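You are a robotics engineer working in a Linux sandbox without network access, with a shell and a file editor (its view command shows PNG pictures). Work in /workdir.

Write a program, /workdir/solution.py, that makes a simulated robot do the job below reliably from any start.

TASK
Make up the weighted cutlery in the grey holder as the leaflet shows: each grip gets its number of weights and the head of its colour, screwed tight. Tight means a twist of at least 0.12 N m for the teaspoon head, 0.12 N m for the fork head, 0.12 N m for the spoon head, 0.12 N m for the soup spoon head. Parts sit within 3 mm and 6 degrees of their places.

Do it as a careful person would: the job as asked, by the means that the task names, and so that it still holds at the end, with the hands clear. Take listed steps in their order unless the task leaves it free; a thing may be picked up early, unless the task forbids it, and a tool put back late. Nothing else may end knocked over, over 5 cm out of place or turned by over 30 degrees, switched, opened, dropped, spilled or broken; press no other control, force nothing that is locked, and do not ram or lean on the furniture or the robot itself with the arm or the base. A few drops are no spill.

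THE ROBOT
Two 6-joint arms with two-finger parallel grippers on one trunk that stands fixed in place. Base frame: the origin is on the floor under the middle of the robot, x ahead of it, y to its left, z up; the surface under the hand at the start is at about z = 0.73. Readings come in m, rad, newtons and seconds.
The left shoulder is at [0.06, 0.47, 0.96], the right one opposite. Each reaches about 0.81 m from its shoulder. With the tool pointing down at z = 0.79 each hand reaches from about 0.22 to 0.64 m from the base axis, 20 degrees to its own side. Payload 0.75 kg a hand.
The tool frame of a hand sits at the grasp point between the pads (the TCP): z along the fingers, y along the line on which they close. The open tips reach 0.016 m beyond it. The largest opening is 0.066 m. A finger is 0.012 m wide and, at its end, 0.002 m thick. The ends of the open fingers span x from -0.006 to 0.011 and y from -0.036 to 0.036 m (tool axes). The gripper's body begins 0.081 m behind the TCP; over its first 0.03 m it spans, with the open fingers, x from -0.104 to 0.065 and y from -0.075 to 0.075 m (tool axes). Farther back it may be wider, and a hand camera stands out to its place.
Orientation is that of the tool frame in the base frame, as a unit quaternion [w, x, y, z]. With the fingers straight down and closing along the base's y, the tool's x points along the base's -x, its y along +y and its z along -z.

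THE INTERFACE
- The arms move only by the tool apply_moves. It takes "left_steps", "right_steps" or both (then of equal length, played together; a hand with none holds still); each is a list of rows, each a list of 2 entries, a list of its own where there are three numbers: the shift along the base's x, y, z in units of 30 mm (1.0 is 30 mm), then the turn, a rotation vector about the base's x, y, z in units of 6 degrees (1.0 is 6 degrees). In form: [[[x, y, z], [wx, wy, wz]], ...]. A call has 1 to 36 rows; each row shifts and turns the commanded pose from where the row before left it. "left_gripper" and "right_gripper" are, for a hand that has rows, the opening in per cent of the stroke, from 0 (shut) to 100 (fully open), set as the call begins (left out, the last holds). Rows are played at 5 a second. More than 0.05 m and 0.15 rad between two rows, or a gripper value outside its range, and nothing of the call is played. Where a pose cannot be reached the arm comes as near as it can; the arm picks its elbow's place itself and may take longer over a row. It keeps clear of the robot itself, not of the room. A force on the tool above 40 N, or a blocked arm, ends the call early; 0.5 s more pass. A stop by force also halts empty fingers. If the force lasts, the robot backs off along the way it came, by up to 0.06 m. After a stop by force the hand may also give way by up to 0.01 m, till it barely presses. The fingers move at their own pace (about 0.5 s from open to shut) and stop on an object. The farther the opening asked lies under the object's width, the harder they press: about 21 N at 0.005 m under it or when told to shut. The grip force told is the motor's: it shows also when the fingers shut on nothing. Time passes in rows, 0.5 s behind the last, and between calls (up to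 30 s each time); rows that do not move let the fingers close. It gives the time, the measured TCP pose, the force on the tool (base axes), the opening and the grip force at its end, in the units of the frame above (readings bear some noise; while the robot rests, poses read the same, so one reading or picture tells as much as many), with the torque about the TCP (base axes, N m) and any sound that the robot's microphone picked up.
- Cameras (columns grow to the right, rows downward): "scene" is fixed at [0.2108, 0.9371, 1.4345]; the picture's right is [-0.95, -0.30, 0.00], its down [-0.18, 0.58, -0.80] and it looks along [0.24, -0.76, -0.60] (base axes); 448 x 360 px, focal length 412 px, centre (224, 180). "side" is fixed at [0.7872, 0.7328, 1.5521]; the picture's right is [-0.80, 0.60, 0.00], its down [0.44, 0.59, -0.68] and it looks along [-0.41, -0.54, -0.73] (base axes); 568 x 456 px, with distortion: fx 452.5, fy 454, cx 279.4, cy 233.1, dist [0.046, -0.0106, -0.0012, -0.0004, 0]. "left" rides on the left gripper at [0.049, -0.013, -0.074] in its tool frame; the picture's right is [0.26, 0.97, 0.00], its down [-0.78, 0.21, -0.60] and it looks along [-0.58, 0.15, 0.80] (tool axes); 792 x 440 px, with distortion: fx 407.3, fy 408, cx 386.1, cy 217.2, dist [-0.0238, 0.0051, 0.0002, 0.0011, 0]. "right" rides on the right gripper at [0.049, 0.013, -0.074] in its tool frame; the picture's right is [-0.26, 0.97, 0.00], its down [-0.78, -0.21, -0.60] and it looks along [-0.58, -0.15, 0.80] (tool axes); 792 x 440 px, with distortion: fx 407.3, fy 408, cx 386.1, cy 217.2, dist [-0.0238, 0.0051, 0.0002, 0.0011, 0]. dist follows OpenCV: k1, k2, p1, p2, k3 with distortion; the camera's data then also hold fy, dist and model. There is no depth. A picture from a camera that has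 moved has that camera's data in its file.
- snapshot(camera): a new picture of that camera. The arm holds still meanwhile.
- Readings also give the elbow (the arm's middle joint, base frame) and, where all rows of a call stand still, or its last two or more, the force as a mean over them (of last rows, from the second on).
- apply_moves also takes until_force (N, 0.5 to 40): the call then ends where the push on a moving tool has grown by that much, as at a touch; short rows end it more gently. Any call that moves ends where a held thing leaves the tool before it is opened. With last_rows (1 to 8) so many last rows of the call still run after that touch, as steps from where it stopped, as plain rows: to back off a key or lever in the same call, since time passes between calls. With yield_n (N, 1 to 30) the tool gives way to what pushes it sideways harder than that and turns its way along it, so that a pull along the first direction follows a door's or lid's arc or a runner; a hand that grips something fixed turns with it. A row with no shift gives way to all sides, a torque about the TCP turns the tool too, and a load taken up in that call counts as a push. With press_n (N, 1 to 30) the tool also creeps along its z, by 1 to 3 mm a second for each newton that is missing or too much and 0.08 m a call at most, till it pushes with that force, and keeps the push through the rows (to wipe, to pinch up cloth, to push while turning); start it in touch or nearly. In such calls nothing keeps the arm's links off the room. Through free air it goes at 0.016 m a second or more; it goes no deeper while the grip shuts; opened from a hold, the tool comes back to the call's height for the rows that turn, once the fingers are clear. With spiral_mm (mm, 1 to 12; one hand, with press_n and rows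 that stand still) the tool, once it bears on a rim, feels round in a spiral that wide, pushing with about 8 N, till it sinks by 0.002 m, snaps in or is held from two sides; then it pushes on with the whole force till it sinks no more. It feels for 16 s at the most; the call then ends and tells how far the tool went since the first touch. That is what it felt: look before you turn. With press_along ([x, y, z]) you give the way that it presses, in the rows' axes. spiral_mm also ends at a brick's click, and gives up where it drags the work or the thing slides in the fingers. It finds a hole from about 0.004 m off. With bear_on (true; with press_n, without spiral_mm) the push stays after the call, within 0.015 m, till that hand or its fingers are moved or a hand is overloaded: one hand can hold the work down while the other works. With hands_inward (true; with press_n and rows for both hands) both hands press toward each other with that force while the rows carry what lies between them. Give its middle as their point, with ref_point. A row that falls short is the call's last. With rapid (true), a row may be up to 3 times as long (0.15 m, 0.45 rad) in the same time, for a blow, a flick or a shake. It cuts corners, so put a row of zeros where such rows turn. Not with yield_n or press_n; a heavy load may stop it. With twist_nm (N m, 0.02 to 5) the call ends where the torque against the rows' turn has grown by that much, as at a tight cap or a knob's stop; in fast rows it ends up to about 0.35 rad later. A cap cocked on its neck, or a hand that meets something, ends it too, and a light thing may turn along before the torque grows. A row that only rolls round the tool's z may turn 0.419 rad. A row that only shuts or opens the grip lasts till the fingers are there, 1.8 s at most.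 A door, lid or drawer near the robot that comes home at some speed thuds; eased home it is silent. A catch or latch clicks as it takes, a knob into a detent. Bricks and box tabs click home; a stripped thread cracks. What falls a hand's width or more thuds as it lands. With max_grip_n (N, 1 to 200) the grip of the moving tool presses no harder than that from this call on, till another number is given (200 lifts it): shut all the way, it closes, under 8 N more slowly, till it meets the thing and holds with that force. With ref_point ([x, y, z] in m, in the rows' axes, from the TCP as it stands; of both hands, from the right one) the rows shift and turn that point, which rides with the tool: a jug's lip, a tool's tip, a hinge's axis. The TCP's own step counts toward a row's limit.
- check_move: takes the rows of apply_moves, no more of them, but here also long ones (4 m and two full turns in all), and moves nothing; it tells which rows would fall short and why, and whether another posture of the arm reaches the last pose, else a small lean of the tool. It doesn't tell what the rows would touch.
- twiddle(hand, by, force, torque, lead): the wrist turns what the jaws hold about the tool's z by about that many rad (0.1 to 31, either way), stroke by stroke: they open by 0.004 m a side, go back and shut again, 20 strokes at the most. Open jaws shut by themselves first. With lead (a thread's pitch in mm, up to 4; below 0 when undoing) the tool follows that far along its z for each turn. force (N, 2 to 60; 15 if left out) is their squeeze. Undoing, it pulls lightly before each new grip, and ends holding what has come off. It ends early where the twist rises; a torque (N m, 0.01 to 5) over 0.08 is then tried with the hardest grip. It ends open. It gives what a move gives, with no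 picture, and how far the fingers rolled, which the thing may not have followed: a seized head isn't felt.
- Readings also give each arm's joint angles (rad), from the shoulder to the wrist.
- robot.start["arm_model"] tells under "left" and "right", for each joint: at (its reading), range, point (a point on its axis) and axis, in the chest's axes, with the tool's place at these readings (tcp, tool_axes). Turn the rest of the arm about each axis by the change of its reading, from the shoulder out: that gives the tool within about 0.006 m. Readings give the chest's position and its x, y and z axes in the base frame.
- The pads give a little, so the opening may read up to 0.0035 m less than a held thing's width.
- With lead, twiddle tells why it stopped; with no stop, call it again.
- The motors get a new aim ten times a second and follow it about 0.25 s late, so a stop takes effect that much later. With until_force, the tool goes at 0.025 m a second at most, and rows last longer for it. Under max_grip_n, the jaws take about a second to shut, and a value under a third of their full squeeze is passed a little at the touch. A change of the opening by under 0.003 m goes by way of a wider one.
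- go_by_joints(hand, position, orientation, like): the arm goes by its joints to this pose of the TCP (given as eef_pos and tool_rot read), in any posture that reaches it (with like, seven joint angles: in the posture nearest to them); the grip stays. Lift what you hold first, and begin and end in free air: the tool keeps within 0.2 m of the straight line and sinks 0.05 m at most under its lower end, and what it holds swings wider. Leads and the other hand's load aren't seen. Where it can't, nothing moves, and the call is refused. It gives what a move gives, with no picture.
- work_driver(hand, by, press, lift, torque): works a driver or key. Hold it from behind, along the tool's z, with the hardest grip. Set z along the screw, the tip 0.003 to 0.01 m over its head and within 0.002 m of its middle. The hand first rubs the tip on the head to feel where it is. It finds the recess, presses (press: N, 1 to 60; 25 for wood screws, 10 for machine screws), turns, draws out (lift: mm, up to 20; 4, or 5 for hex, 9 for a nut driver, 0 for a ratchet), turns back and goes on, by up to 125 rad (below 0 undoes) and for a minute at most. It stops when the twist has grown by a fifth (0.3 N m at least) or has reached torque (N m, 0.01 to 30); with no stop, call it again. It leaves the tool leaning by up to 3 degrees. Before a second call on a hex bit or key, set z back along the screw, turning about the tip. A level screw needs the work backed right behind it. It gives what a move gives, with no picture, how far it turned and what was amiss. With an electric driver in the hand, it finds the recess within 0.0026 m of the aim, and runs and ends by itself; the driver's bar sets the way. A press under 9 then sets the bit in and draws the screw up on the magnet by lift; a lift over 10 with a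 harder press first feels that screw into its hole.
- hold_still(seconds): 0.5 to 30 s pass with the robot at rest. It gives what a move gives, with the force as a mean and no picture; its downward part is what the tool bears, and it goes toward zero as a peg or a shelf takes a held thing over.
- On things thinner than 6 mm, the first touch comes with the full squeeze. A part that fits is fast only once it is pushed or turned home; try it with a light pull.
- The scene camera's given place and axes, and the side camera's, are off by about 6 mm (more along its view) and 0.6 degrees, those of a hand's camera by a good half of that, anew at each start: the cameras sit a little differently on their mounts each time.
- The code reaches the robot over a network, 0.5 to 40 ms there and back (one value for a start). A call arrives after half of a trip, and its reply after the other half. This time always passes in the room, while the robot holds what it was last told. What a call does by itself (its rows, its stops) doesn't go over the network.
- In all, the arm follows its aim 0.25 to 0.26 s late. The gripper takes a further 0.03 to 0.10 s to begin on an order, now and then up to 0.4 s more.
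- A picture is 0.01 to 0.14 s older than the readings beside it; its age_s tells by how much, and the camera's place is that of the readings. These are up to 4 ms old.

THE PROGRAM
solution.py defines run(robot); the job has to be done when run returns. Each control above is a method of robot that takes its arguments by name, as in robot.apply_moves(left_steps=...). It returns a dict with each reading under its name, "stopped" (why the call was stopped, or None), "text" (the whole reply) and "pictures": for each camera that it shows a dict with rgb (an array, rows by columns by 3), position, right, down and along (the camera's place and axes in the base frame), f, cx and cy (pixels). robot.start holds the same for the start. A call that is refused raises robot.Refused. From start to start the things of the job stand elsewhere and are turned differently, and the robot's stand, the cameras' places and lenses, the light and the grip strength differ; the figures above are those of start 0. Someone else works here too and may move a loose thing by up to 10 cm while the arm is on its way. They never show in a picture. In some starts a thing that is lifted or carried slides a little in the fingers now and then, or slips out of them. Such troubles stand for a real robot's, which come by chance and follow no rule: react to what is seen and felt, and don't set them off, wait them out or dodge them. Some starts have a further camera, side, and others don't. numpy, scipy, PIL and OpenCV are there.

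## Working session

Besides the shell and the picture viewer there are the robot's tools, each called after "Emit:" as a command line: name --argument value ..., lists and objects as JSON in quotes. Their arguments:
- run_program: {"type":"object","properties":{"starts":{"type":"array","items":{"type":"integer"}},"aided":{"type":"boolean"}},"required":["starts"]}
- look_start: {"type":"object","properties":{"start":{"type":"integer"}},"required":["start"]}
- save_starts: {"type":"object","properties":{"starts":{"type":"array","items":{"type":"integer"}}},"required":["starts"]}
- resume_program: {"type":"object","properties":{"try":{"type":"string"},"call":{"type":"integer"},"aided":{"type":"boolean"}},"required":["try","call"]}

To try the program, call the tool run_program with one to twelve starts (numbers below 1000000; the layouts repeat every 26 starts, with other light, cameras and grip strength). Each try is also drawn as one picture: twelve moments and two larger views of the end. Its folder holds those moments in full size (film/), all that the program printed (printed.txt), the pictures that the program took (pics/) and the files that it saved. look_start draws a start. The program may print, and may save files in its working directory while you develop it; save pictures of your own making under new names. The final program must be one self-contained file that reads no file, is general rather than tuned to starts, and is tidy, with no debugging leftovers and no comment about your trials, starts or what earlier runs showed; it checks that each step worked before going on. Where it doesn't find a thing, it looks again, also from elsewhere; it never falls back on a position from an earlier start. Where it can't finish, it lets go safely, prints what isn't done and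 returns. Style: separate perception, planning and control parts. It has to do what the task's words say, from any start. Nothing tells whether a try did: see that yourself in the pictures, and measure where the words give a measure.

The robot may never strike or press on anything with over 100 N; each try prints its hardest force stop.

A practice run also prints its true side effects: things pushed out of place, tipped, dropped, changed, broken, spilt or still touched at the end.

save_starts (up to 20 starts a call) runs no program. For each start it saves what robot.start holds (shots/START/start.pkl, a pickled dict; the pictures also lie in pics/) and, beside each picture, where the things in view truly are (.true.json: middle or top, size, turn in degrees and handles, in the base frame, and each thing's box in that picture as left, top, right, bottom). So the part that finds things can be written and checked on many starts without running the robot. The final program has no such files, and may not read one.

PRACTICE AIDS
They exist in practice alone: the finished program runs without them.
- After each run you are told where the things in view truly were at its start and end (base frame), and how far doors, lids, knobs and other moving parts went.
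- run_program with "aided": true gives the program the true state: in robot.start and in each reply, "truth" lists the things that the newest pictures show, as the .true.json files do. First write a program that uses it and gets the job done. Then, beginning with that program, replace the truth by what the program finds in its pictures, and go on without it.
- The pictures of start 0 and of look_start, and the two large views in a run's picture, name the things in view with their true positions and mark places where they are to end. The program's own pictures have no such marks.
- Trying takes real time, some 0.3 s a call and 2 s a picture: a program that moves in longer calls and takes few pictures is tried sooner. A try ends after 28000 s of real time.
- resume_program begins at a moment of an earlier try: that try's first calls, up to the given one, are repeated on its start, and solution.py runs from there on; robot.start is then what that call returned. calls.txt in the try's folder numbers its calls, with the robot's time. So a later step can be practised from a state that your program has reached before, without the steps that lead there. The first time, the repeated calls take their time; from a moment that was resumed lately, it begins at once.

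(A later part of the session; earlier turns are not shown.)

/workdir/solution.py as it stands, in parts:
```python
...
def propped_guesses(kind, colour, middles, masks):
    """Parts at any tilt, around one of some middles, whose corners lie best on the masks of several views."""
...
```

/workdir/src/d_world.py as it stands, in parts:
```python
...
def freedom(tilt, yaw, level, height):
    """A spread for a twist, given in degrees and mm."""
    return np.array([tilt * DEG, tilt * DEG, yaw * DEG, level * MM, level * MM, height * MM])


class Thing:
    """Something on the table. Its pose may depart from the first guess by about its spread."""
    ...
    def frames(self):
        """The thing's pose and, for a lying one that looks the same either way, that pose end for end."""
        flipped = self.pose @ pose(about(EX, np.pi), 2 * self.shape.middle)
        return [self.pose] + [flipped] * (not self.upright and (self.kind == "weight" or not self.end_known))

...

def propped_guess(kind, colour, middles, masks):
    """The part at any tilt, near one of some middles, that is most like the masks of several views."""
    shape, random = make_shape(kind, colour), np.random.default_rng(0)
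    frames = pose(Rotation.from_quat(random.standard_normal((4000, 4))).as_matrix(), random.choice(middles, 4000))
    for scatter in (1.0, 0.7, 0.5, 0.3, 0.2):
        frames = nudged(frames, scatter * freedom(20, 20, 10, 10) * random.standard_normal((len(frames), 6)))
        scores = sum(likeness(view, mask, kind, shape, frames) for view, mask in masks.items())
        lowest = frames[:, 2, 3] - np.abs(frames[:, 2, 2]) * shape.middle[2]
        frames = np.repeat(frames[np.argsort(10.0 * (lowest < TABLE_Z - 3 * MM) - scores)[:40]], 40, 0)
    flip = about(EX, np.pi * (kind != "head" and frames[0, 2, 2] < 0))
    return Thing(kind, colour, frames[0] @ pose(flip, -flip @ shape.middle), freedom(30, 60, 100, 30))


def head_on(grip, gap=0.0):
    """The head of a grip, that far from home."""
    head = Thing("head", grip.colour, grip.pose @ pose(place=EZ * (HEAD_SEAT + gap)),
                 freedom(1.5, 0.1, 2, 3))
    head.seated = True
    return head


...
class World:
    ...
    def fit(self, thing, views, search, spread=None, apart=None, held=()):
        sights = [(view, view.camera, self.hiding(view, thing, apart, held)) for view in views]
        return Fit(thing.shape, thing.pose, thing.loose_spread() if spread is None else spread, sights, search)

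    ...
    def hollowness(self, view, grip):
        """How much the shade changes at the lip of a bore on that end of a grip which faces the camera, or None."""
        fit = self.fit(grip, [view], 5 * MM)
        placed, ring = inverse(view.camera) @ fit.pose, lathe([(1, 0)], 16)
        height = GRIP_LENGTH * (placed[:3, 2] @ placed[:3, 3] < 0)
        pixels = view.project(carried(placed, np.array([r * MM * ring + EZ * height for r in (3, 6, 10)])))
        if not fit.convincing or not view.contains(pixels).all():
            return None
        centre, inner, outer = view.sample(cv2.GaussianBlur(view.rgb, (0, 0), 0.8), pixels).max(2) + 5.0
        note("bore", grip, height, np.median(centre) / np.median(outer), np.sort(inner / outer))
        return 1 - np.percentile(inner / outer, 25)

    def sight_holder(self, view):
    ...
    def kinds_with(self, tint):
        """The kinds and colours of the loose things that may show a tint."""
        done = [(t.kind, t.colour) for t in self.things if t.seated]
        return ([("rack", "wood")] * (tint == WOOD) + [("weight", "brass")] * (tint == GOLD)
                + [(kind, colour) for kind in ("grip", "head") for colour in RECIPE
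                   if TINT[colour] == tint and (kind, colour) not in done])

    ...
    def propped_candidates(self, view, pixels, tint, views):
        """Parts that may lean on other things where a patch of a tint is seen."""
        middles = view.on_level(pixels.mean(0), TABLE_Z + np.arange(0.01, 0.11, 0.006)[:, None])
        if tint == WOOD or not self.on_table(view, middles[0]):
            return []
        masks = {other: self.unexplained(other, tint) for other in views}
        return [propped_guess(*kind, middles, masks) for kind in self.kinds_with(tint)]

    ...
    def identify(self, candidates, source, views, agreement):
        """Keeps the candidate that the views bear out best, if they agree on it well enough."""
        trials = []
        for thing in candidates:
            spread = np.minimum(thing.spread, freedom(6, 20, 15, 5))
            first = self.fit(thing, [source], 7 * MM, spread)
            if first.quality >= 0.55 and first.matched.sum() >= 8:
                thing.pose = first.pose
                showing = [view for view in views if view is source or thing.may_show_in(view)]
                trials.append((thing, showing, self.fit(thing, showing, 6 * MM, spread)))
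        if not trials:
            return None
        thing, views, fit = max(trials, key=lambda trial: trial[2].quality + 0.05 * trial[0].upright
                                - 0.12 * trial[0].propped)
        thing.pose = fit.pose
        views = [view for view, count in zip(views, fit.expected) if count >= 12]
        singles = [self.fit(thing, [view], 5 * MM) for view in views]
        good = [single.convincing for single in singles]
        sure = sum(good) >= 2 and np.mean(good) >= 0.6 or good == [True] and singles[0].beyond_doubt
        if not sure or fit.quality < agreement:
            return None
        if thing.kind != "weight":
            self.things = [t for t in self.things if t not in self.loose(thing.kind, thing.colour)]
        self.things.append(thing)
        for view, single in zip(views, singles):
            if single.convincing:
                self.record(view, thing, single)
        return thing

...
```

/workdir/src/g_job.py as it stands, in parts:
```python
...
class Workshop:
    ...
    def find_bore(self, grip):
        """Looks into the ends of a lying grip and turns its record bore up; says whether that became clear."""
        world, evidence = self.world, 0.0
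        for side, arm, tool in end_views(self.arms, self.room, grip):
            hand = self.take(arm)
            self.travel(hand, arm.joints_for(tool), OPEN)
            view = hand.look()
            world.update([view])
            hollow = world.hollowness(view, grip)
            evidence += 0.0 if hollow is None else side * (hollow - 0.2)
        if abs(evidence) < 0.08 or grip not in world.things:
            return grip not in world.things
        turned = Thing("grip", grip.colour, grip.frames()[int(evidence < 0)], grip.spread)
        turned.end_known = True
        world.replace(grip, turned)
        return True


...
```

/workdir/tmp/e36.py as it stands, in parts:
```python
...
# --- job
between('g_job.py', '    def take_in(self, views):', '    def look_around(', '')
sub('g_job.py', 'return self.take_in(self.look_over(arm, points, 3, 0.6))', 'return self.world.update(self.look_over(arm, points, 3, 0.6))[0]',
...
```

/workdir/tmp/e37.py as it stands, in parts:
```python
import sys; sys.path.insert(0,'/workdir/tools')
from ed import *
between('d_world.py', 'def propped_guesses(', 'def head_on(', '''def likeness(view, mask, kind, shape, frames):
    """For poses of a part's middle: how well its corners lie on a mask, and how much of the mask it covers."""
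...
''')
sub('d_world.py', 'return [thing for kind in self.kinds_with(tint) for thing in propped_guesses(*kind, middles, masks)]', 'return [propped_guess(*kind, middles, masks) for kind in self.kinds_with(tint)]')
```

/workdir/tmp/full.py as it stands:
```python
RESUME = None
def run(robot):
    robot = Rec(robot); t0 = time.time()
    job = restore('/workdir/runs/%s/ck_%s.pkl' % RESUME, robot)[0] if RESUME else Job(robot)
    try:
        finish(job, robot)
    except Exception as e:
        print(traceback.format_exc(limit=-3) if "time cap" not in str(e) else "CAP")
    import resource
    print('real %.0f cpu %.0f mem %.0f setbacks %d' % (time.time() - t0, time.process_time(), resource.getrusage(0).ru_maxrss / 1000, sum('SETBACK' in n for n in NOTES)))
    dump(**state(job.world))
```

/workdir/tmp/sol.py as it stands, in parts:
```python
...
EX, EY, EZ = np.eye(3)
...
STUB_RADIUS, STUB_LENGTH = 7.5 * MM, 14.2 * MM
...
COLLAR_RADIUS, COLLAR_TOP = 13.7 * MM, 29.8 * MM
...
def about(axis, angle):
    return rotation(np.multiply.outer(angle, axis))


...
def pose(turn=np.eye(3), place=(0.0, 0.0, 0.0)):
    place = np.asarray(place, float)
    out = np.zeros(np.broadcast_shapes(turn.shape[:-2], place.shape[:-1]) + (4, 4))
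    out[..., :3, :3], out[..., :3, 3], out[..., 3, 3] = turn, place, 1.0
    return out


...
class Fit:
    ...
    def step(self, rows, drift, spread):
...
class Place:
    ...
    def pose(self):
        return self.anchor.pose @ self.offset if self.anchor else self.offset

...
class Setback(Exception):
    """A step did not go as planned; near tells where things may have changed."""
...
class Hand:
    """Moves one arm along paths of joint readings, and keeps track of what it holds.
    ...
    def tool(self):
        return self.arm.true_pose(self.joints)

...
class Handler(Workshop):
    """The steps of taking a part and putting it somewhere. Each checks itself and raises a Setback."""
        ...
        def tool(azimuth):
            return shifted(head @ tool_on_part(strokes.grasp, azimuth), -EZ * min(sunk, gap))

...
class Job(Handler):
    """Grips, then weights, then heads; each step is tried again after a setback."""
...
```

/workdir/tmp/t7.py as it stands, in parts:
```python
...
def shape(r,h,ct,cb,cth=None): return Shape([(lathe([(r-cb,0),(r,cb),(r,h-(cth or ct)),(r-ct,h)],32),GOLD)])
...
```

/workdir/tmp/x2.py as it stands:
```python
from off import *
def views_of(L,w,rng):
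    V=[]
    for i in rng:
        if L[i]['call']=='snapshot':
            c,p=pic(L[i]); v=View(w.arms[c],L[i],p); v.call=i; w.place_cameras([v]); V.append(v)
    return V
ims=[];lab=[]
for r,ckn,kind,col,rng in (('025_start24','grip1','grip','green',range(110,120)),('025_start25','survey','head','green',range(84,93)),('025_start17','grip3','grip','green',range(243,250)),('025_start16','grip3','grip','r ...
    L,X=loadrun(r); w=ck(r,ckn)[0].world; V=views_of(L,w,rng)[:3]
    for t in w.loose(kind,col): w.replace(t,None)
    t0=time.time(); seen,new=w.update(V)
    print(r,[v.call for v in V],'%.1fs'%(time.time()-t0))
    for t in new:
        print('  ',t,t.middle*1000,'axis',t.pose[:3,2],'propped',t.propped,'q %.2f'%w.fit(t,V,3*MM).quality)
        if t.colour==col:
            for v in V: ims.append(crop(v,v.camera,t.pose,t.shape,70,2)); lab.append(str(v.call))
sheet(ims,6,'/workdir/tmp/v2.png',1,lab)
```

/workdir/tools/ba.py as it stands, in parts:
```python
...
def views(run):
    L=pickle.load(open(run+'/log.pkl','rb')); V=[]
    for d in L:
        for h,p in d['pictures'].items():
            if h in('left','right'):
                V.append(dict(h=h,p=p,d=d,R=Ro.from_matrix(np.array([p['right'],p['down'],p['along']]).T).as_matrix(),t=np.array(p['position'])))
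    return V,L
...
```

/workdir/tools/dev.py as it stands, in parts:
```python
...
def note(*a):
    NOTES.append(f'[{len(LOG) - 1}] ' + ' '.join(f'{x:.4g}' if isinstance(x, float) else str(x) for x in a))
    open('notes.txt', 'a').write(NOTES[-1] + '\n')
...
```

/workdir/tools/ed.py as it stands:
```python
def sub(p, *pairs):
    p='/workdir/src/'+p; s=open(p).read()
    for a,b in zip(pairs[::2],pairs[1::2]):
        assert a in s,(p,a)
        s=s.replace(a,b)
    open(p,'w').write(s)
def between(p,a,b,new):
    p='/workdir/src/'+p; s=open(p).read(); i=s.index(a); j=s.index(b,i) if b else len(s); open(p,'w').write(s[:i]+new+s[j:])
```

```bash
cd /workdir && cat > tmp/e38.py <<'EOF'
import sys; sys.path.insert(0,'/workdir/tools')
from ed import *
between('d_world.py', '    flip = about(EX, np.pi * (kind != "head"', 'def head_on(', '''    pivot = EZ * (STUB_LENGTH + COLLAR_TOP) / 2 if kind == "head" else shape.middle
    frame = frames[0] @ pose(place=-shape.middle)
    return [Thing(kind, colour, way, freedom(30, 60, 100, 30))
            for way in (frame, frame @ pose(about(EX, np.pi), 2 * pivot)) if kind == "head" or way[2, 2] > 0]


''')
sub('d_world.py', 'def propped_guess(', 'def propped_guesses(', 'The part at any tilt, near one of some middles, that is most like the masks of several views.', 'The part at any tilt, near one of some middles, that is most like the masks; a head both ways round.',
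 'return [propped_guess(*kind, middles, masks) for kind in self.kinds_with(tint)]', 'return [thing for kind in self.kinds_with(tint) for thing in propped_guesses(*kind, middles, masks)]',
 'if not sure or fit.quality < agreement:', 'if not sure or fit.quality < agreement + 0.12 * thing.propped:')
EOF
python3 tmp/e38.py;  ./py tmp/x2.py
cat > tmp/dropg.py <<'EOF'
RNG = np.random.default_rng(int(time.time() * 1000) % 2 ** 31); DROPS = []
_send, _shut = Hand.send, Hand.shut
_pick = Handler.pick_up
def pick_up(self, pick):
    self.hands[pick.arm].about_to = pick.thing
    return _pick(self, pick)
Handler.pick_up = pick_up
def shut(self):
    _shut(self); self.countdown = None
    kind = getattr(self, 'about_to', None) and self.about_to.kind
    if len(DROPS) < MAXDROPS and RNG.random() < CHANCE.get(kind, 0): self.countdown = int(RNG.choice([0, 1, 1, 2, 2]))
def send(self, poses, opening=None, **options):
    if getattr(self, 'countdown', None) is not None and self.load and len(poses) > 3:
        self.countdown -= 1
        if self.countdown < 0:
            self.countdown = None; k = int(RNG.integers(2, len(poses) - 1)); DROPS.append(1)
            _send(self, poses[:k]); note('DROP', self.load, self.tool[:3, 3])
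            _send(self, np.r_[poses[k:k + 1], poses[[k] * 2]], self.width + 0.01); _send(self, np.array([self.command] * 3), 0.0)
            return False
    return _send(self, poses, opening, **options)
Hand.send, Hand.shut = send, shut
Job.screw = lambda *a: True
EOF
cat > tmp/modeg.py <<'EOF'
MAXDROPS, CHANCE = 4, {'grip': 0.55}
def add_weight(self, colour): raise Setback('grips only')
_persist = Job.persist
def persist(self, step, *a):
    if step.__name__ == 'add_weight': raise Setback('grips only')
    return _persist(self, step, *a)
Job.persist = persist
EOF
python3 tools/build.py tools/dev.py tmp/dropg.py tmp/modeg.py tmp/full.py && python3 tools/undef.py; (time ./py tools/plansim.py 3 16 24) 2>&1 | tail -8 | cut -c1-200
```

```text
025_start24 [112, 114, 116] 1.3s
   green grip [514.38 145.42 821.53] axis [-0.    0.27  0.96] propped True q 0.98
025_start25 [87, 89, 91] 7.1s
   green head [ 571.39 -245.57  766.86] axis [ 0.95  0.11 -0.3 ] propped True q 0.97
   brass weight [ 549.11 -123.32  737.96] axis [-0.05  1.   -0.  ] propped False q 0.83
   brass weight [ 593.81 -199.03  737.84] axis [-1.   -0.01 -0.01] propped False q 0.94
025_start17 [244, 246, 248] 1.5s
   green grip [315.42  90.96 743.6 ] axis [-0.99  0.15 -0.  ] propped False q 1.00
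025_start16 [183, 185, 187] 1.2s
   red grip [266.45 297.5  744.15] axis [-0.73  0.68  0.  ] propped False q 1.00
025_start24 [47, 49, 51] 1.7s
   yellow head [629.24  60.59 746.88] axis [ 0. -0.  1.] propped False q 0.89
2442 lines
unused copy
unused os
3 [rHl30*95>0.33,-0.02] yGl10 gGl10 bGr38 rGl30 Wl10 Wl10 Wl20 Wl10 Wl20 Wl10 Wl38 Wr10 Wr10 Wr10 rHl46 (r60) [bHr42>0.33,0.00] bHl50 (l70) [gHr38>0.33,0.00] gHl50 (l90) yHl46 (l115) t=28/6
16 [Wl40*18>0.31,0.10] [rHr34*95>0.35,-0.08] yGl10 gGl10 bGl30 rGl45 Wl10 Wl10 Wl10 Wl20 Wl20 Wl20 Wr10 Wr10 Wr20 Wr10 gHr42 (r100) bHr42 (r55) [yHr38>0.33,0.02] yHl50 (l140) rHr50 (r70) t=28/4
24 [yHl46>0.35,0.00] yGl10 gGl10 bGl30 rGl38 Wl10 Wl10 Wl10 Wl20 Wl30 Wr38 Wr20 Wr30 Wr30 [Wr10>0.35,-0.10] Wr20 [gHr30*103>0.35,-0.10] gHl42 (l70) yHl50 (l130) bHr46 (r75) rHr46 (r50) t=19/3

real	0m48.029s
user	1m15.552s
sys	0m0.612s
```

Emit:
run_program --starts '[27,29,31,37,38,42,43,46]' --aided true

```text
start 27: the program ran to its end; ended at 421 s after 212 calls; force stops 0; side effects: none; picture: runs/026_start27/film.png
truly, at the start (base frame, m): cutlery grip middle [0.43, 0.33, 0.784], turned 118.0 degrees; grip weight middle [0.683, -0.28, 0.74], turned -88.0 degrees; cutlery grip middle [0.347, 0.186, 0.784], turned -10.0 degrees; grip weight middle [0.575, 0.088, 0.74], turned 152.0 degrees; grip weight middle [0.456, -0.213, 0.74], turned -68.0 degrees; cutlery grip middle [0.397, 0.059, 0.784], turned -133.0 degrees; grip weight middle [0.481, 0.282, 0.74], turned -14.0 degrees; grip weight middle [0.442, -0.418, 0.74], turned -167.0 degrees; grip weight middle [0.522, 0.16, 0.74], turned 100.0 degrees; cutlery grip middle [0.455, 0.034, 0.784], turned -41.0 degrees; grip weight middle [0.401, -0.018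, 0.74], turned 16.0 degrees; grip weight middle [0.639, 0.205, 0.74], turned -143.0 degrees; grip weight middle [0.586, -0.169, 0.74], turned -162.0 degrees; grip weight middle [0.638, 0.402, 0.74], turned -55.0 degrees; teaspoon head middle [0.398, -0.187, 0.781], turned -124.0 degrees; fork head middle [0.634, -0.252, 0.799], turned -90.0 degrees
truly, at the end (base frame, m): cutlery grip middle [0.521, 0.023, 0.792], turned 90.0 degrees; grip weight middle [0.683, -0.28, 0.74], turned -88.0 degrees; cutlery grip middle [0.521, -0.042, 0.792], turned -90.0 degrees; grip weight middle [0.575, 0.088, 0.74], turned 152.0 degrees; grip weight middle [0.456, -0.213, 0.74], turned -68.0 degrees; cutlery grip middle [0.521, -0.108, 0.792], turned -180.0 degrees; grip weight middle [0.481, 0.282, 0.74], turned -14.0 degrees; grip weight middle [0.442, -0.418, 0.74], turned -167.0 degrees; grip weight middle [0.522, 0.16, 0.74], turned 100.0 degrees; cutlery grip middle [0.52, -0.174, 0.792], turned -90.0 degrees; grip weight middle [0.401, -0.018, 0.74], turned 16.0 degrees; grip weight middle [0.639, 0.205, 0.74], turned -143.0 degrees; grip weight middle [0.586, -0.169, 0.74], turned -162.0 degrees; grip weight middle [0.638, 0.402, 0.74], turned -55.0 degrees; teaspoon head middle [0.398, -0.187, 0.781], turned -124.0 degrees; fork head middle [0.634, -0.252, 0.799], turned -90.0 degrees
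Stopped: grips only
Not done: the yellow grip has 0 of 1 weights; the green grip has 0 of 2 weights; the blue grip has 0 of 3 weights; the red grip has 0 of 4 weights; the yellow head is not screwed tight; the green head is not screwed tight; the blue head is not screwed tight; the red head is not screwed tight
real 727 cpu 58 mem 218 setbacks 4

start 29: the program ran to its end; ended at 420 s after 216 calls; force stops 0; side effects: none; picture: runs/026_start29/film.png
truly, at the start (base frame, m): cutlery grip middle [0.476, 0.356, 0.784], turned 144.0 degrees; grip weight middle [0.631, 0.047, 0.74], turned 121.0 degrees; cutlery grip middle [0.57, 0.423, 0.784], turned -64.0 degrees; grip weight middle [0.601, 0.1, 0.74], turned 133.0 degrees; grip weight middle [0.314, -0.223, 0.74], turned -137.0 degrees; cutlery grip middle [0.609, -0.02, 0.784], turned -164.0 degrees; grip weight middle [0.39, 0.056, 0.74], turned -2.0 degrees; grip weight middle [0.271, -0.208, 0.74], turned -46.0 degrees; grip weight middle [0.579, 0.31, 0.74], turned -85.0 degrees; cutlery grip middle [0.556, 0.239, 0.784], turned -24.0 degrees; grip weight middle [0.347, 0.107, 0.74], turned -17.0 degrees; grip weight middle [0.618, 0.23, 0.74], turned 168.0 degrees; grip weight middle [0.422, -0.1, 0.74], turned -77.0 degrees; grip weight middle [0.231, 0.269, 0.74], turned 118.0 degrees; teaspoon head middle [0.358, -0.133, 0.781], turned 46.0 degrees; fork head middle [0.594, -0.136, 0.799], turned -103.0 degrees
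truly, at the end (base frame, m): cutlery grip middle [0.47, 0.174, 0.792], turned 180.0 degrees; grip weight middle [0.631, 0.047, 0.74], turned 121.0 degrees; cutlery grip middle [0.47, 0.108, 0.792], turned -90.0 degrees; grip weight middle [0.601, 0.1, 0.74], turned 133.0 degrees; grip weight middle [0.314, -0.223, 0.74], turned -137.0 degrees; cutlery grip middle [0.471, 0.042, 0.792], turned -180.0 degrees; grip weight middle [0.39, 0.056, 0.74], turned -2.0 degrees; grip weight middle [0.271, -0.208, 0.74], turned -46.0 degrees; grip weight middle [0.579, 0.31, 0.74], turned -85.0 degrees; cutlery grip middle [0.47, -0.024, 0.792], turned -89.0 degrees; grip weight middle [0.347, 0.107, 0.74], turned -17.0 degrees; grip weight middle [0.618, 0.23, 0.74], turned 168.0 degrees; grip weight middle [0.422, -0.1, 0.74], turned -77.0 degrees; grip weight middle [0.231, 0.269, 0.74], turned 118.0 degrees; teaspoon head middle [0.358, -0.133, 0.781], turned 46.0 degrees; fork head middle [0.594, -0.136, 0.799], turned -103.0 degrees
Stopped: grips only
Not done: the yellow grip has 0 of 1 weights; the green grip has 0 of 2 weights; the blue grip has 0 of 3 weights; the red grip has 0 of 4 weights; the yellow head is not screwed tight; the green head is not screwed tight; the blue head is not screwed tight; the red head is not screwed tight
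real 755 cpu 83 mem 215 setbacks 2

start 31: the program ran to its end; ended at 450 s after 230 calls; force stops 0; side effects: none; picture: runs/026_start31/film.png
truly, at the start (base frame, m): cutlery grip middle [0.45, 0.23, 0.784], turned 82.0 degrees; grip weight middle [0.444, -0.237, 0.74], turned -51.0 degrees; cutlery grip middle [0.443, 0.312, 0.784], turned -126.0 degrees; grip weight middle [0.27, 0.078, 0.74], turned -176.0 degrees; grip weight middle [0.669, -0.131, 0.74], turned -46.0 degrees; cutlery grip middle [0.603, 0.079, 0.784], turned -126.0 degrees; grip weight middle [0.73, 0.347, 0.74], turned -86.0 degrees; grip weight middle [0.586, -0.023, 0.74], turned -66.0 degrees; grip weight middle [0.354, 0.065, 0.74], turned -166.0 degrees; cutlery grip middle [0.35, 0.305, 0.784], turned -117.0 degrees; grip weight middle [0.433, -0.051, 0.74], turned -22.0 degrees; grip weight middle [0.574, 0.326, 0.74], turned 32.0 degrees; grip weight middle [0.586, 0.028, 0.74], turned 12.0 degrees; grip weight middle [0.581, 0.199, 0.74], turned 75.0 degrees; teaspoon head middle [0.666, 0.048, 0.781], turned -11.0 degrees; fork head middle [0.524, -0.221, 0.799], turned -86.0 degrees
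truly, at the end (base frame, m): cutlery grip middle [0.521, 0.124, 0.792], turned 0.0 degrees; grip weight middle [0.444, -0.237, 0.74], turned -51.0 degrees; cutlery grip middle [0.52, 0.058, 0.792], turned -90.0 degrees; grip weight middle [0.27, 0.078, 0.74], turned -176.0 degrees; grip weight middle [0.669, -0.131, 0.74], turned -46.0 degrees; cutlery grip middle [0.52, -0.008, 0.792], turned 91.0 degrees; grip weight middle [0.73, 0.347, 0.74], turned -86.0 degrees; grip weight middle [0.33, -0.021, 0.74], turned -15.0 degrees; grip weight middle [0.354, 0.065, 0.74], turned -166.0 degrees; cutlery grip middle [0.52, -0.074, 0.792], turned 90.0 degrees; grip weight middle [0.433, -0.051, 0.74], turned -22.0 degrees; grip weight middle [0.574, 0.326, 0.74], turned 32.0 degrees; grip weight middle [0.349, -0.122, 0.74], turned -58.0 degrees; grip weight middle [0.581, 0.199, 0.74], turned 75.0 degrees; teaspoon head middle [0.309, 0.16, 0.781], turned 175.0 degrees; fork head middle [0.524, -0.221, 0.799], turned -86.0 degrees
Stopped: grips only
Not done: the yellow grip has 0 of 1 weights; the green grip has 0 of 2 weights; the blue grip has 0 of 3 weights; the red grip has 0 of 4 weights; the yellow head is not screwed tight; the green head is not screwed tight; the blue head is not screwed tight; the red head is not screwed tight
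real 820 cpu 66 mem 220 setbacks 2

start 37: the program ran to its end; ended at 642 s after 332 calls; force stops 0; side effects: none; picture: runs/026_start37/film.png
truly, at the start (base frame, m): cutlery grip middle [0.581, -0.022, 0.784], turned -34.0 degrees; grip weight middle [0.338, -0.052, 0.74], turned 52.0 degrees; cutlery grip middle [0.482, 0.19, 0.784], turned -166.0 degrees; grip weight middle [0.553, 0.13, 0.74], turned -90.0 degrees; grip weight middle [0.378, -0.323, 0.74], turned -176.0 degrees; cutlery grip middle [0.579, 0.483, 0.784], turned 32.0 degrees; grip weight middle [0.529, 0.082, 0.74], turned -92.0 degrees; grip weight middle [0.331, -0.491, 0.74], turned 61.0 degrees; grip weight middle [0.447, 0.439, 0.74], turned -29.0 degrees; cutlery grip middle [0.622, 0.309, 0.784], turned 146.0 degrees; grip weight middle [0.351, 0.056, 0.74], turned 18.0 degrees; grip weight middle [0.38, -0.101, 0.74], turned 72.0 degrees; grip weight middle [0.525, -0.065, 0.74], turned 12.0 degrees; grip weight middle [0.347, 0.005, 0.74], turned 25.0 degrees; teaspoon head middle [0.565, -0.413, 0.781], turned -116.0 degrees; fork head middle [0.562, -0.121, 0.799], turned -107.0 degrees
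truly, at the end (base frame, m): cutlery grip middle [0.47, 0.074, 0.792], turned -1.0 degrees; grip weight middle [0.338, -0.052, 0.74], turned 52.0 degrees; cutlery grip middle [0.47, 0.008, 0.792], turned -180.0 degrees; grip weight middle [0.553, 0.13, 0.74], turned -90.0 degrees; grip weight middle [0.378, -0.323, 0.74], turned -176.0 degrees; cutlery grip middle [0.47, -0.058, 0.792], turned 1.0 degrees; grip weight middle [0.529, 0.082, 0.74], turned -92.0 degrees; grip weight middle [0.331, -0.491, 0.74], turned 61.0 degrees; grip weight middle [0.447, 0.439, 0.74], turned -29.0 degrees; cutlery grip middle [0.47, -0.124, 0.792], turned -90.0 degrees; grip weight middle [0.349, 0.081, 0.74], turned 22.0 degrees; grip weight middle [0.38, -0.101, 0.74], turned 72.0 degrees; grip weight middle [0.326, 0.14, 0.74], turned 82.0 degrees; grip weight middle [0.336, -0.01, 0.74], turned 29.0 degrees; teaspoon head middle [0.565, -0.413, 0.781], turned -116.0 degrees; fork head middle [0.562, -0.121, 0.799], turned -107.0 degrees
Stopped: grips only
Not done: the yellow grip has 0 of 1 weights; the green grip has 0 of 2 weights; the blue grip has 0 of 3 weights; the red grip has 0 of 4 weights; the yellow head is not screwed tight; the green head is not screwed tight; the blue head is not screwed tight; the red head is not screwed tight
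real 1079 cpu 85 mem 218 setbacks 4

start 38: the program ran to its end; ended at 631 s after 335 calls; force stops 0; side effects: none; picture: runs/026_start38/film.png
truly, at the start (base frame, m): cutlery grip middle [0.48, 0.31, 0.784], turned -62.0 degrees; grip weight middle [0.573, 0.147, 0.74], turned 90.0 degrees; cutlery grip middle [0.332, 0.323, 0.784], turned -168.0 degrees; grip weight middle [0.577, 0.062, 0.74], turned 2.0 degrees; grip weight middle [0.479, -0.304, 0.74], turned -70.0 degrees; cutlery grip middle [0.407, 0.344, 0.784], turned 110.0 degrees; grip weight middle [0.532, 0.228, 0.74], turned 63.0 degrees; grip weight middle [0.373, 0.013, 0.74], turned 79.0 degrees; grip weight middle [0.601, 0.247, 0.74], turned -53.0 degrees; cutlery grip middle [0.309, 0.269, 0.784], turned -89.0 degrees; grip weight middle [0.374, -0.024, 0.74], turned -91.0 degrees; grip weight middle [0.324, 0.151, 0.74], turned 26.0 degrees; grip weight middle [0.309, -0.024, 0.74], turned 79.0 degrees; grip weight middle [0.444, 0.428, 0.74], turned 100.0 degrees; teaspoon head middle [0.365, -0.313, 0.781], turned 42.0 degrees; fork head middle [0.535, -0.098, 0.799], turned -86.0 degrees
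truly, at the end (base frame, m): cutlery grip middle [0.47, 0.174, 0.792], turned -90.0 degrees; grip weight middle [0.573, 0.147, 0.74], turned 90.0 degrees; cutlery grip middle [0.47, 0.108, 0.792], turned -90.0 degrees; grip weight middle [0.348, -0.121, 0.74], turned 2.0 degrees; grip weight middle [0.479, -0.304, 0.74], turned -70.0 degrees; cutlery grip middle [0.469, 0.042, 0.792], turned 0.0 degrees; grip weight middle [0.532, 0.228, 0.74], turned 63.0 degrees; grip weight middle [0.373, 0.013, 0.74], turned 79.0 degrees; grip weight middle [0.601, 0.247, 0.74], turned -53.0 degrees; cutlery grip middle [0.469, -0.023, 0.792], turned 90.0 degrees; grip weight middle [0.374, -0.024, 0.74], turned -91.0 degrees; grip weight middle [0.324, 0.151, 0.74], turned 26.0 degrees; grip weight middle [0.309, -0.024, 0.74], turned 79.0 degrees; grip weight middle [0.444, 0.428, 0.74], turned 100.0 degrees; teaspoon head middle [0.365, -0.313, 0.781], turned 42.0 degrees; fork head middle [0.535, -0.098, 0.799], turned -86.0 degrees
Stopped: grips only
Not done: the yellow grip has 0 of 1 weights; the green grip has 0 of 2 weights; the blue grip has 0 of 3 weights; the red grip has 0 of 4 weights; the yellow head is not screwed tight; the green head is not screwed tight; the blue head is not screwed tight; the red head is not screwed tight
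real 1068 cpu 82 mem 215 setbacks 6

start 42: the program ran to its end; ended at 642 s after 317 calls; force stops 0; side effects: none; picture: runs/026_start42/film.png
truly, at the start (base frame, m): cutlery grip middle [0.363, 0.275, 0.784], turned 113.0 degrees; grip weight middle [0.494, -0.377, 0.74], turned -4.0 degrees; cutlery grip middle [0.587, 0.351, 0.784], turned 51.0 degrees; grip weight middle [0.453, 0.383, 0.74], turned 22.0 degrees; grip weight middle [0.666, -0.361, 0.74], turned -70.0 degrees; cutlery grip middle [0.574, 0.106, 0.784], turned 42.0 degrees; grip weight middle [0.369, 0.008, 0.74], turned -56.0 degrees; grip weight middle [0.268, -0.348, 0.74], turned -155.0 degrees; grip weight middle [0.38, 0.057, 0.74], turned -37.0 degrees; cutlery grip middle [0.523, 0.388, 0.784], turned -149.0 degrees; grip weight middle [0.565, 0.045, 0.74], turned 45.0 degrees; grip weight middle [0.268, 0.34, 0.74], turned 98.0 degrees; grip weight middle [0.291, -0.126, 0.74], turned 12.0 degrees; grip weight middle [0.374, 0.335, 0.74], turned 4.0 degrees; teaspoon head middle [0.461, -0.304, 0.781], turned 169.0 degrees; fork head middle [0.563, -0.164, 0.799], turned -92.0 degrees
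truly, at the end (base frame, m): cutlery grip middle [0.471, 0.124, 0.792], turned 90.0 degrees; grip weight middle [0.494, -0.377, 0.74], turned -4.0 degrees; cutlery grip middle [0.47, 0.058, 0.792], turned -90.0 degrees; grip weight middle [0.453, 0.383, 0.74], turned 22.0 degrees; grip weight middle [0.666, -0.361, 0.74], turned -70.0 degrees; cutlery grip middle [0.47, -0.008, 0.792], turned 90.0 degrees; grip weight middle [0.369, 0.008, 0.74], turned -56.0 degrees; grip weight middle [0.268, -0.348, 0.74], turned -155.0 degrees; grip weight middle [0.38, 0.057, 0.74], turned -37.0 degrees; cutlery grip middle [0.47, -0.073, 0.792], turned 180.0 degrees; grip weight middle [0.306, 0.106, 0.74], turned -105.0 degrees; grip weight middle [0.268, 0.34, 0.74], turned 98.0 degrees; grip weight middle [0.291, -0.126, 0.74], turned 12.0 degrees; grip weight middle [0.374, 0.335, 0.74], turned 4.0 degrees; teaspoon head middle [0.461, -0.304, 0.781], turned 169.0 degrees; fork head middle [0.563, -0.164, 0.799], turned -92.0 degrees
Stopped: grips only
Not done: the yellow grip has 0 of 1 weights; the green grip has 0 of 2 weights; the blue grip has 0 of 3 weights; the red grip has 0 of 4 weights; the yellow head is not screwed tight; the green head is not screwed tight; the blue head is not screwed tight; the red head is not screwed tight
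real 1084 cpu 106 mem 224 setbacks 5

start 43: the program ran to its end; ended at 530 s after 280 calls; force stops 0; side effects: none; picture: runs/026_start43/film.png
truly, at the start (base frame, m): cutlery grip middle [0.587, 0.305, 0.784], turned 121.0 degrees; grip weight middle [0.33, 0.196, 0.74], turned 70.0 degrees; cutlery grip middle [0.418, 0.22, 0.784], turned 112.0 degrees; grip weight middle [0.559, 0.069, 0.74], turned -69.0 degrees; grip weight middle [0.293, -0.042, 0.74], turned -17.0 degrees; cutlery grip middle [0.522, -0.035, 0.784], turned 35.0 degrees; grip weight middle [0.564, 0.22, 0.74], turned 121.0 degrees; grip weight middle [0.61, -0.055, 0.74], turned 89.0 degrees; grip weight middle [0.565, 0.373, 0.74], turned -115.0 degrees; cutlery grip middle [0.458, 0.519, 0.784], turned 51.0 degrees; grip weight middle [0.57, 0.001, 0.74], turned 107.0 degrees; grip weight middle [0.578, 0.464, 0.74], turned -141.0 degrees; grip weight middle [0.615, -0.199, 0.74], turned -107.0 degrees; grip weight middle [0.308, 0.269, 0.74], turned -108.0 degrees; teaspoon head middle [0.466, -0.113, 0.781], turned -175.0 degrees; fork head middle [0.55, -0.117, 0.799], turned -90.0 degrees
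truly, at the end (base frame, m): cutlery grip middle [0.469, 0.175, 0.792], turned 90.0 degrees; grip weight middle [0.33, 0.196, 0.74], turned 70.0 degrees; cutlery grip middle [0.469, 0.109, 0.792], turned 180.0 degrees; grip weight middle [0.304, -0.141, 0.74], turned -90.0 degrees; grip weight middle [0.293, -0.042, 0.74], turned -17.0 degrees; cutlery grip middle [0.47, 0.041, 0.792], turned 90.0 degrees; grip weight middle [0.565, 0.218, 0.74], turned 121.0 degrees; grip weight middle [0.61, -0.055, 0.74], turned 89.0 degrees; grip weight middle [0.565, 0.373, 0.74], turned -115.0 degrees; cutlery grip middle [0.47, -0.024, 0.792], turned 0.0 degrees; grip weight middle [0.346, 0.041, 0.74], turned -174.0 degrees; grip weight middle [0.578, 0.464, 0.74], turned -141.0 degrees; grip weight middle [0.615, -0.199, 0.74], turned -107.0 degrees; grip weight middle [0.308, 0.269, 0.74], turned -108.0 degrees; teaspoon head middle [0.466, -0.113, 0.781], turned -175.0 degrees; fork head middle [0.55, -0.117, 0.799], turned -90.0 degrees
Stopped: grips only
Not done: the yellow grip has 0 of 1 weights; the green grip has 0 of 2 weights; the blue grip has 0 of 3 weights; the red grip has 0 of 4 weights; the yellow head is not screwed tight; the green head is not screwed tight; the blue head is not screwed tight; the red head is not screwed tight
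real 912 cpu 75 mem 220 setbacks 4

start 46: the program ran to its end; ended at 478 s after 253 calls; force stops 0; side effects: none; picture: runs/026_start46/film.png
truly, at the start (base frame, m): cutlery grip middle [0.484, 0.376, 0.784], turned -109.0 degrees; grip weight middle [0.536, -0.251, 0.74], turned 173.0 degrees; cutlery grip middle [0.593, 0.391, 0.784], turned -15.0 degrees; grip weight middle [0.63, 0.081, 0.74], turned 102.0 degrees; grip weight middle [0.402, 0.03, 0.74], turned -18.0 degrees; cutlery grip middle [0.613, 0.203, 0.784], turned 75.0 degrees; grip weight middle [0.587, 0.084, 0.74], turned -78.0 degrees; grip weight middle [0.456, -0.126, 0.74], turned -79.0 degrees; grip weight middle [0.388, 0.445, 0.74], turned 160.0 degrees; cutlery grip middle [0.493, 0.213, 0.784], turned -8.0 degrees; grip weight middle [0.436, -0.079, 0.74], turned 10.0 degrees; grip weight middle [0.727, 0.327, 0.74], turned -153.0 degrees; grip weight middle [0.323, -0.34, 0.74], turned 132.0 degrees; grip weight middle [0.58, -0.001, 0.74], turned -15.0 degrees; teaspoon head middle [0.597, -0.418, 0.781], turned 133.0 degrees; fork head middle [0.589, -0.169, 0.799], turned -79.0 degrees
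truly, at the end (base frame, m): cutlery grip middle [0.52, 0.123, 0.792], turned -90.0 degrees; grip weight middle [0.536, -0.251, 0.74], turned 173.0 degrees; cutlery grip middle [0.52, 0.058, 0.792], turned 0.0 degrees; grip weight middle [0.331, 0.183, 0.74], turned -58.0 degrees; grip weight middle [0.402, 0.03, 0.74], turned -18.0 degrees; cutlery grip middle [0.521, -0.009, 0.792], turned 90.0 degrees; grip weight middle [0.354, 0.1, 0.74], turned -147.0 degrees; grip weight middle [0.456, -0.126, 0.74], turned -79.0 degrees; grip weight middle [0.388, 0.445, 0.74], turned 160.0 degrees; cutlery grip middle [0.52, -0.074, 0.792], turned -1.0 degrees; grip weight middle [0.436, -0.079, 0.74], turned 10.0 degrees; grip weight middle [0.727, 0.327, 0.74], turned -153.0 degrees; grip weight middle [0.323, -0.34, 0.74], turned 132.0 degrees; grip weight middle [0.333, -0.099, 0.74], turned -135.0 degrees; teaspoon head middle [0.597, -0.418, 0.781], turned 133.0 degrees; fork head middle [0.589, -0.169, 0.799], turned -79.0 degrees
Stopped: grips only
Not done: the yellow grip has 0 of 1 weights; the green grip has 0 of 2 weights; the blue grip has 0 of 3 weights; the red grip has 0 of 4 weights; the yellow head is not screwed tight; the green head is not screwed tight; the blue head is not screwed tight; the red head is not screwed tight
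real 831 cpu 63 mem 218 setbacks 2
```

```bash
cd /workdir; grep "SETBACK\|STOP\|DROP\|RIM\|bore\|MISSING" runs/026_*/notes.txt | grep -v "torque grew\|was stopped" | sed 's/runs.026_start//; s/.notes.txt//' | cut -c1-170
```

```text
27:[44] DROP yellow grip [0.43 0.33 0.87]
27:[55] bore yellow grip 0 1.1 [0.93 0.95 0.97 0.97 0.98 0.99 1.01 1.03 1.05 1.09 1.12 1.12 1.24 1.51 1.56 1.77]
27:[59] bore yellow grip 0.108 0.7739 [0.6  0.7  0.71 0.77 0.77 0.8  0.82 0.83 0.86 0.91 0.92 0.93 0.95 0.96 1.   1.04]
27:[70] DROP yellow grip [0.34 0.37 0.89]
27:[85] bore yellow grip 0.108 0.5865 [0.42 0.43 0.44 0.44 0.45 0.45 0.48 0.58 0.59 0.59 0.67 0.68 0.72 0.76 0.79 0.81]
27:[94] DROP yellow grip [0.39 0.39 0.88]
27:[109] bore yellow grip 0.108 0.5933 [0.42 0.43 0.46 0.46 0.46 0.47 0.48 0.61 0.61 0.65 0.67 0.69 0.69 0.72 0.8  0.85]
27:[182] DROP red grip [0.44 0.02 0.9 ]
29:[116] DROP blue grip [ 0.48 -0.02  0.95]
29:[128] bore blue grip 0 1 [0.98 0.98 0.98 0.98 0.98 1.   1.   1.   1.   1.02 1.02 1.02 1.02 1.02 1.02 1.02]
29:[162] DROP blue grip [0.34 0.01 0.78]
29:[174] bore blue grip 0 0.9815 [0.92 0.93 0.98 0.98 0.98 1.   1.   1.   1.   1.   1.   1.02 1.02 1.02 1.02 1.04]
31:[83] DROP blue grip [0.37 0.15 0.96]
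31:[119] bore blue grip 0 1.035 [0.76 0.86 0.97 0.99 0.99 1.   1.01 1.01 1.01 1.01 1.01 1.01 1.01 1.34 1.48 1.49]
31:[124] SETBACK things have shifted by the yellow grip None
37:[85] DROP yellow grip [0.55 0.01 0.95]
37:[97] bore yellow grip 0 1.009 [0.62 0.63 0.86 0.98 0.98 0.98 1.   1.   1.   1.   1.   1.   1.   1.02 1.05 1.11]
37:[153] DROP red grip [0.63 0.31 0.85]
37:[171] DROP red grip [0.57 0.29 0.97]
37:[182] bore red grip 0 1 [0.89 0.93 0.95 0.97 0.98 0.99 1.   1.01 1.02 1.03 1.03 1.1  1.28 1.42 1.51 1.6 ]
37:[186] bore red grip 0.108 0.5434 [0.43 0.45 0.46 0.47 0.48 0.51 0.52 0.58 0.59 0.61 0.61 0.65 0.7  0.72 0.75 0.82]
37:[219] DROP red grip [ 0.43 -0.01  0.97]
37:[231] bore red grip 0 0.9952 [0.88 0.9  0.91 0.94 0.95 0.97 0.99 1.   1.01 1.01 1.04 1.16 1.19 1.37 1.38 1.4 ]
38:[113] DROP green grip [0.47 0.12 0.98]
38:[125] bore green grip 0 0.5905 [0.51 0.51 0.52 0.52 0.57 0.58 0.59 0.65 0.67 0.69 0.69 0.74 0.74 0.75 0.82 1.  ]
38:[130] bore green grip 0.108 1.227 [0.95 0.98 1.   1.   1.   1.01 1.01 1.04 1.1  1.14 1.25 1.29 1.31 1.33 1.34 1.45]
38:[140] DROP blue grip [0.4  0.35 0.87]
38:[156] DROP blue grip [0.38 0.36 0.9 ]
38:[172] DROP blue grip [0.37 0.36 0.85]
38:[197] STOP stopped in row 7 (left hand): the held thing left the tool; the commanded pose is now the measured one
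38:[207] bore blue grip 0 0.9716 [0.81 0.85 0.87 0.91 0.93 0.97 0.97 0.98 1.   1.04 1.05 1.22 1.25 1.4  1.47 1.51]
38:[211] bore blue grip 0.108 0.6859 [0.51 0.53 0.54 0.64 0.65 0.65 0.73 0.77 0.8  0.85 0.86 0.9  1.01 1.03 1.03 1.03]
38:[272] STOP stopped in row 8 (left hand): the held thing left the tool; the commanded pose is now the measured one
38:[283] bore green grip 0 0.4182 [0.4  0.42 0.43 0.44 0.44 0.48 0.5  0.5  0.51 0.53 0.6  0.7  0.73 0.8  0.85 0.85]
38:[288] bore green grip 0.108 1.174 [0.92 0.95 0.99 0.99 1.   1.01 1.03 1.03 1.03 1.03 1.04 1.14 1.16 1.31 1.37 1.4 ]
42:[111] DROP green grip [0.59 0.35 0.91]
42:[128] DROP green grip [0.5  0.11 0.97]
42:[139] bore green grip 0 1.263 [0.92 0.96 0.98 1.   1.   1.   1.02 1.03 1.04 1.04 1.07 1.14 1.18 1.33 1.33 1.41]
42:[144] bore blue grip 0 0.5372 [0.46 0.47 0.52 0.55 0.57 0.59 0.64 0.67 0.68 0.73 0.75 0.81 0.84 1.   1.02 1.07]
42:[149] bore blue grip 0.108 1.39 [0.92 0.92 1.   1.   1.   1.   1.   1.02 1.04 1.04 1.12 1.2  1.24 1.41 1.45 1.56]
42:[188] DROP green grip [0.47 0.16 0.91]
42:[199] bore green grip 0.108 0.9466 [0.9  0.91 0.91 0.91 0.93 0.93 0.95 0.95 0.99 1.03 1.05 1.08 1.08 1.14 1.27 1.3 ]
42:[210] SETBACK the green grip can't be brought to its place as it is held None
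42:[211] DROP green grip [0.53 0.17 0.88]
42:[223] bore green grip 0 0.4318 [0.44 0.44 0.47 0.47 0.48 0.48 0.49 0.52 0.55 0.59 0.72 0.73 0.81 0.83 0.84 0.86]
42:[228] bore green grip 0.108 1.034 [0.77 0.93 0.98 0.99 1.   1.   1.   1.02 1.02 1.02 1.02 1.02 1.15 1.38 1.39 1.67]
43:[112] DROP yellow grip [0.54 0.23 0.97]
43:[128] DROP yellow grip [0.54 0.24 0.94]
43:[197] DROP red grip [0.48 0.23 0.98]
43:[208] bore red grip 0.108 1.562 [0.94 0.97 1.   1.01 1.03 1.03 1.03 1.05 1.05 1.09 1.22 1.32 1.33 1.36 1.45 1.52]
43:[218] DROP red grip [0.6  0.33 0.92]
43:[229] bore red grip 0.108 1.27 [0.93 0.97 0.97 0.98 1.   1.01 1.02 1.03 1.03 1.03 1.03 1.13 1.2  1.35 1.36 1.49]
46:[170] DROP red grip [0.49 0.21 0.85]
46:[190] MISSING 1 ['grey holder', 'blue head', 'red head', 'green head', 'wood rack', 'yellow grip', 'green grip', 'blue grip', 'red grip'] 10
46:[219] DROP red grip [ 0.34 -0.21  0.94]
46:[229] bore red grip 0 0.976 [0.87 0.89 0.9  0.91 0.94 0.97 0.97 0.98 1.   1.05 1.08 1.15 1.16 1.21 1.23 1.3 ]
46:[232] bore red grip 0.108 0.626 [0.47 0.53 0.57 0.59 0.6  0.62 0.63 0.69 0.74 0.74 0.82 0.88 0.91 1.   1.04 1.21]
```

```bash
cd /workdir && cat > tmp/e39.py <<'EOF'
import sys; sys.path.insert(0,'/workdir/tools')
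from ed import *
sub('d_world.py', '''        note("bore", grip, height, np.median(centre) / np.median(outer), np.sort(inner / outer))
        return 1 - np.percentile(inner / outer, 25)
''', '''        shades = np.median([centre / outer, inner / outer], 1)
        note("bore", grip, height, shades)
        return 1 - np.minimum(shades, 1).mean()
''', 'How much the shade changes at the lip of a bore on that end of a grip which faces the camera, or None.', 'How much darker than its rim the middle of that end of a grip is which faces the camera, or None.')
sub('g_job.py', 'side * (hollow - 0.2)', 'side * (hollow - 0.11)', 'abs(evidence) < 0.08', 'abs(evidence) < 0.04')
EOF
python3 tmp/e39.py
sed -i 's/if len(DROPS) < MAXDROPS and/if DROPS.count(kind) < MAXDROPS and/; s/DROPS.append(1)/DROPS.append(self.load.kind)/' tmp/dropg.py
echo "MAXDROPS, CHANCE = 3, {'weight': 0.25, 'head': 0.5}" > tmp/modewh.py
python3 tools/build.py tools/dev.py tmp/dropg.py tmp/modewh.py tmp/full.py && python3 tools/undef.py; sed -n 20,32p runs/026_start46/notes.txt | cut -c1-120 >/dev/null; grep -n -B8 -A3 MISSING runs/026_start46/notes.txt | cut -c1-140
```

```text
2443 lines
unused os
unused copy
65-[170] DROP red grip [0.49 0.21 0.85]
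66-[172] SETBACK the hand was stopped [0.49 0.21 0.85]
67-[176] held [-0.21  1.05 -1.54 18.95 -1.78 15.18]
68-[178] held [ 0.02  0.09 -0.29  0.09 -0.31 -0.1 ]
69-[179] arrive [ 0.21  0.11 -0.05  1.26 -0.58  9.92]
70-[180] in 2.64 -1.063 0 [ 0.06  2.16 -1.06] [0.8  0.18 0.04] [-1.5, 5.0, 5.0]
71-[181] open []
72-[183] confirm red grip True [-0.    0.01 -0.42 -1.2   1.06 -0.08]
73:[190] MISSING 1 ['grey holder', 'blue head', 'red head', 'green head', 'wood rack', 'yellow grip', 'green grip', 'blue grip', 'red grip']
74-[211] PLAN red grip [ 0.37 -0.18] right lean 10 direct
75-[215] arrive [-0.25  0.   -0.13 -0.6  -0.18  0.43]
76-[216] pick red grip [-0.37 -0.04 -0.    0.41  0.02  0.63] width 0.027
```

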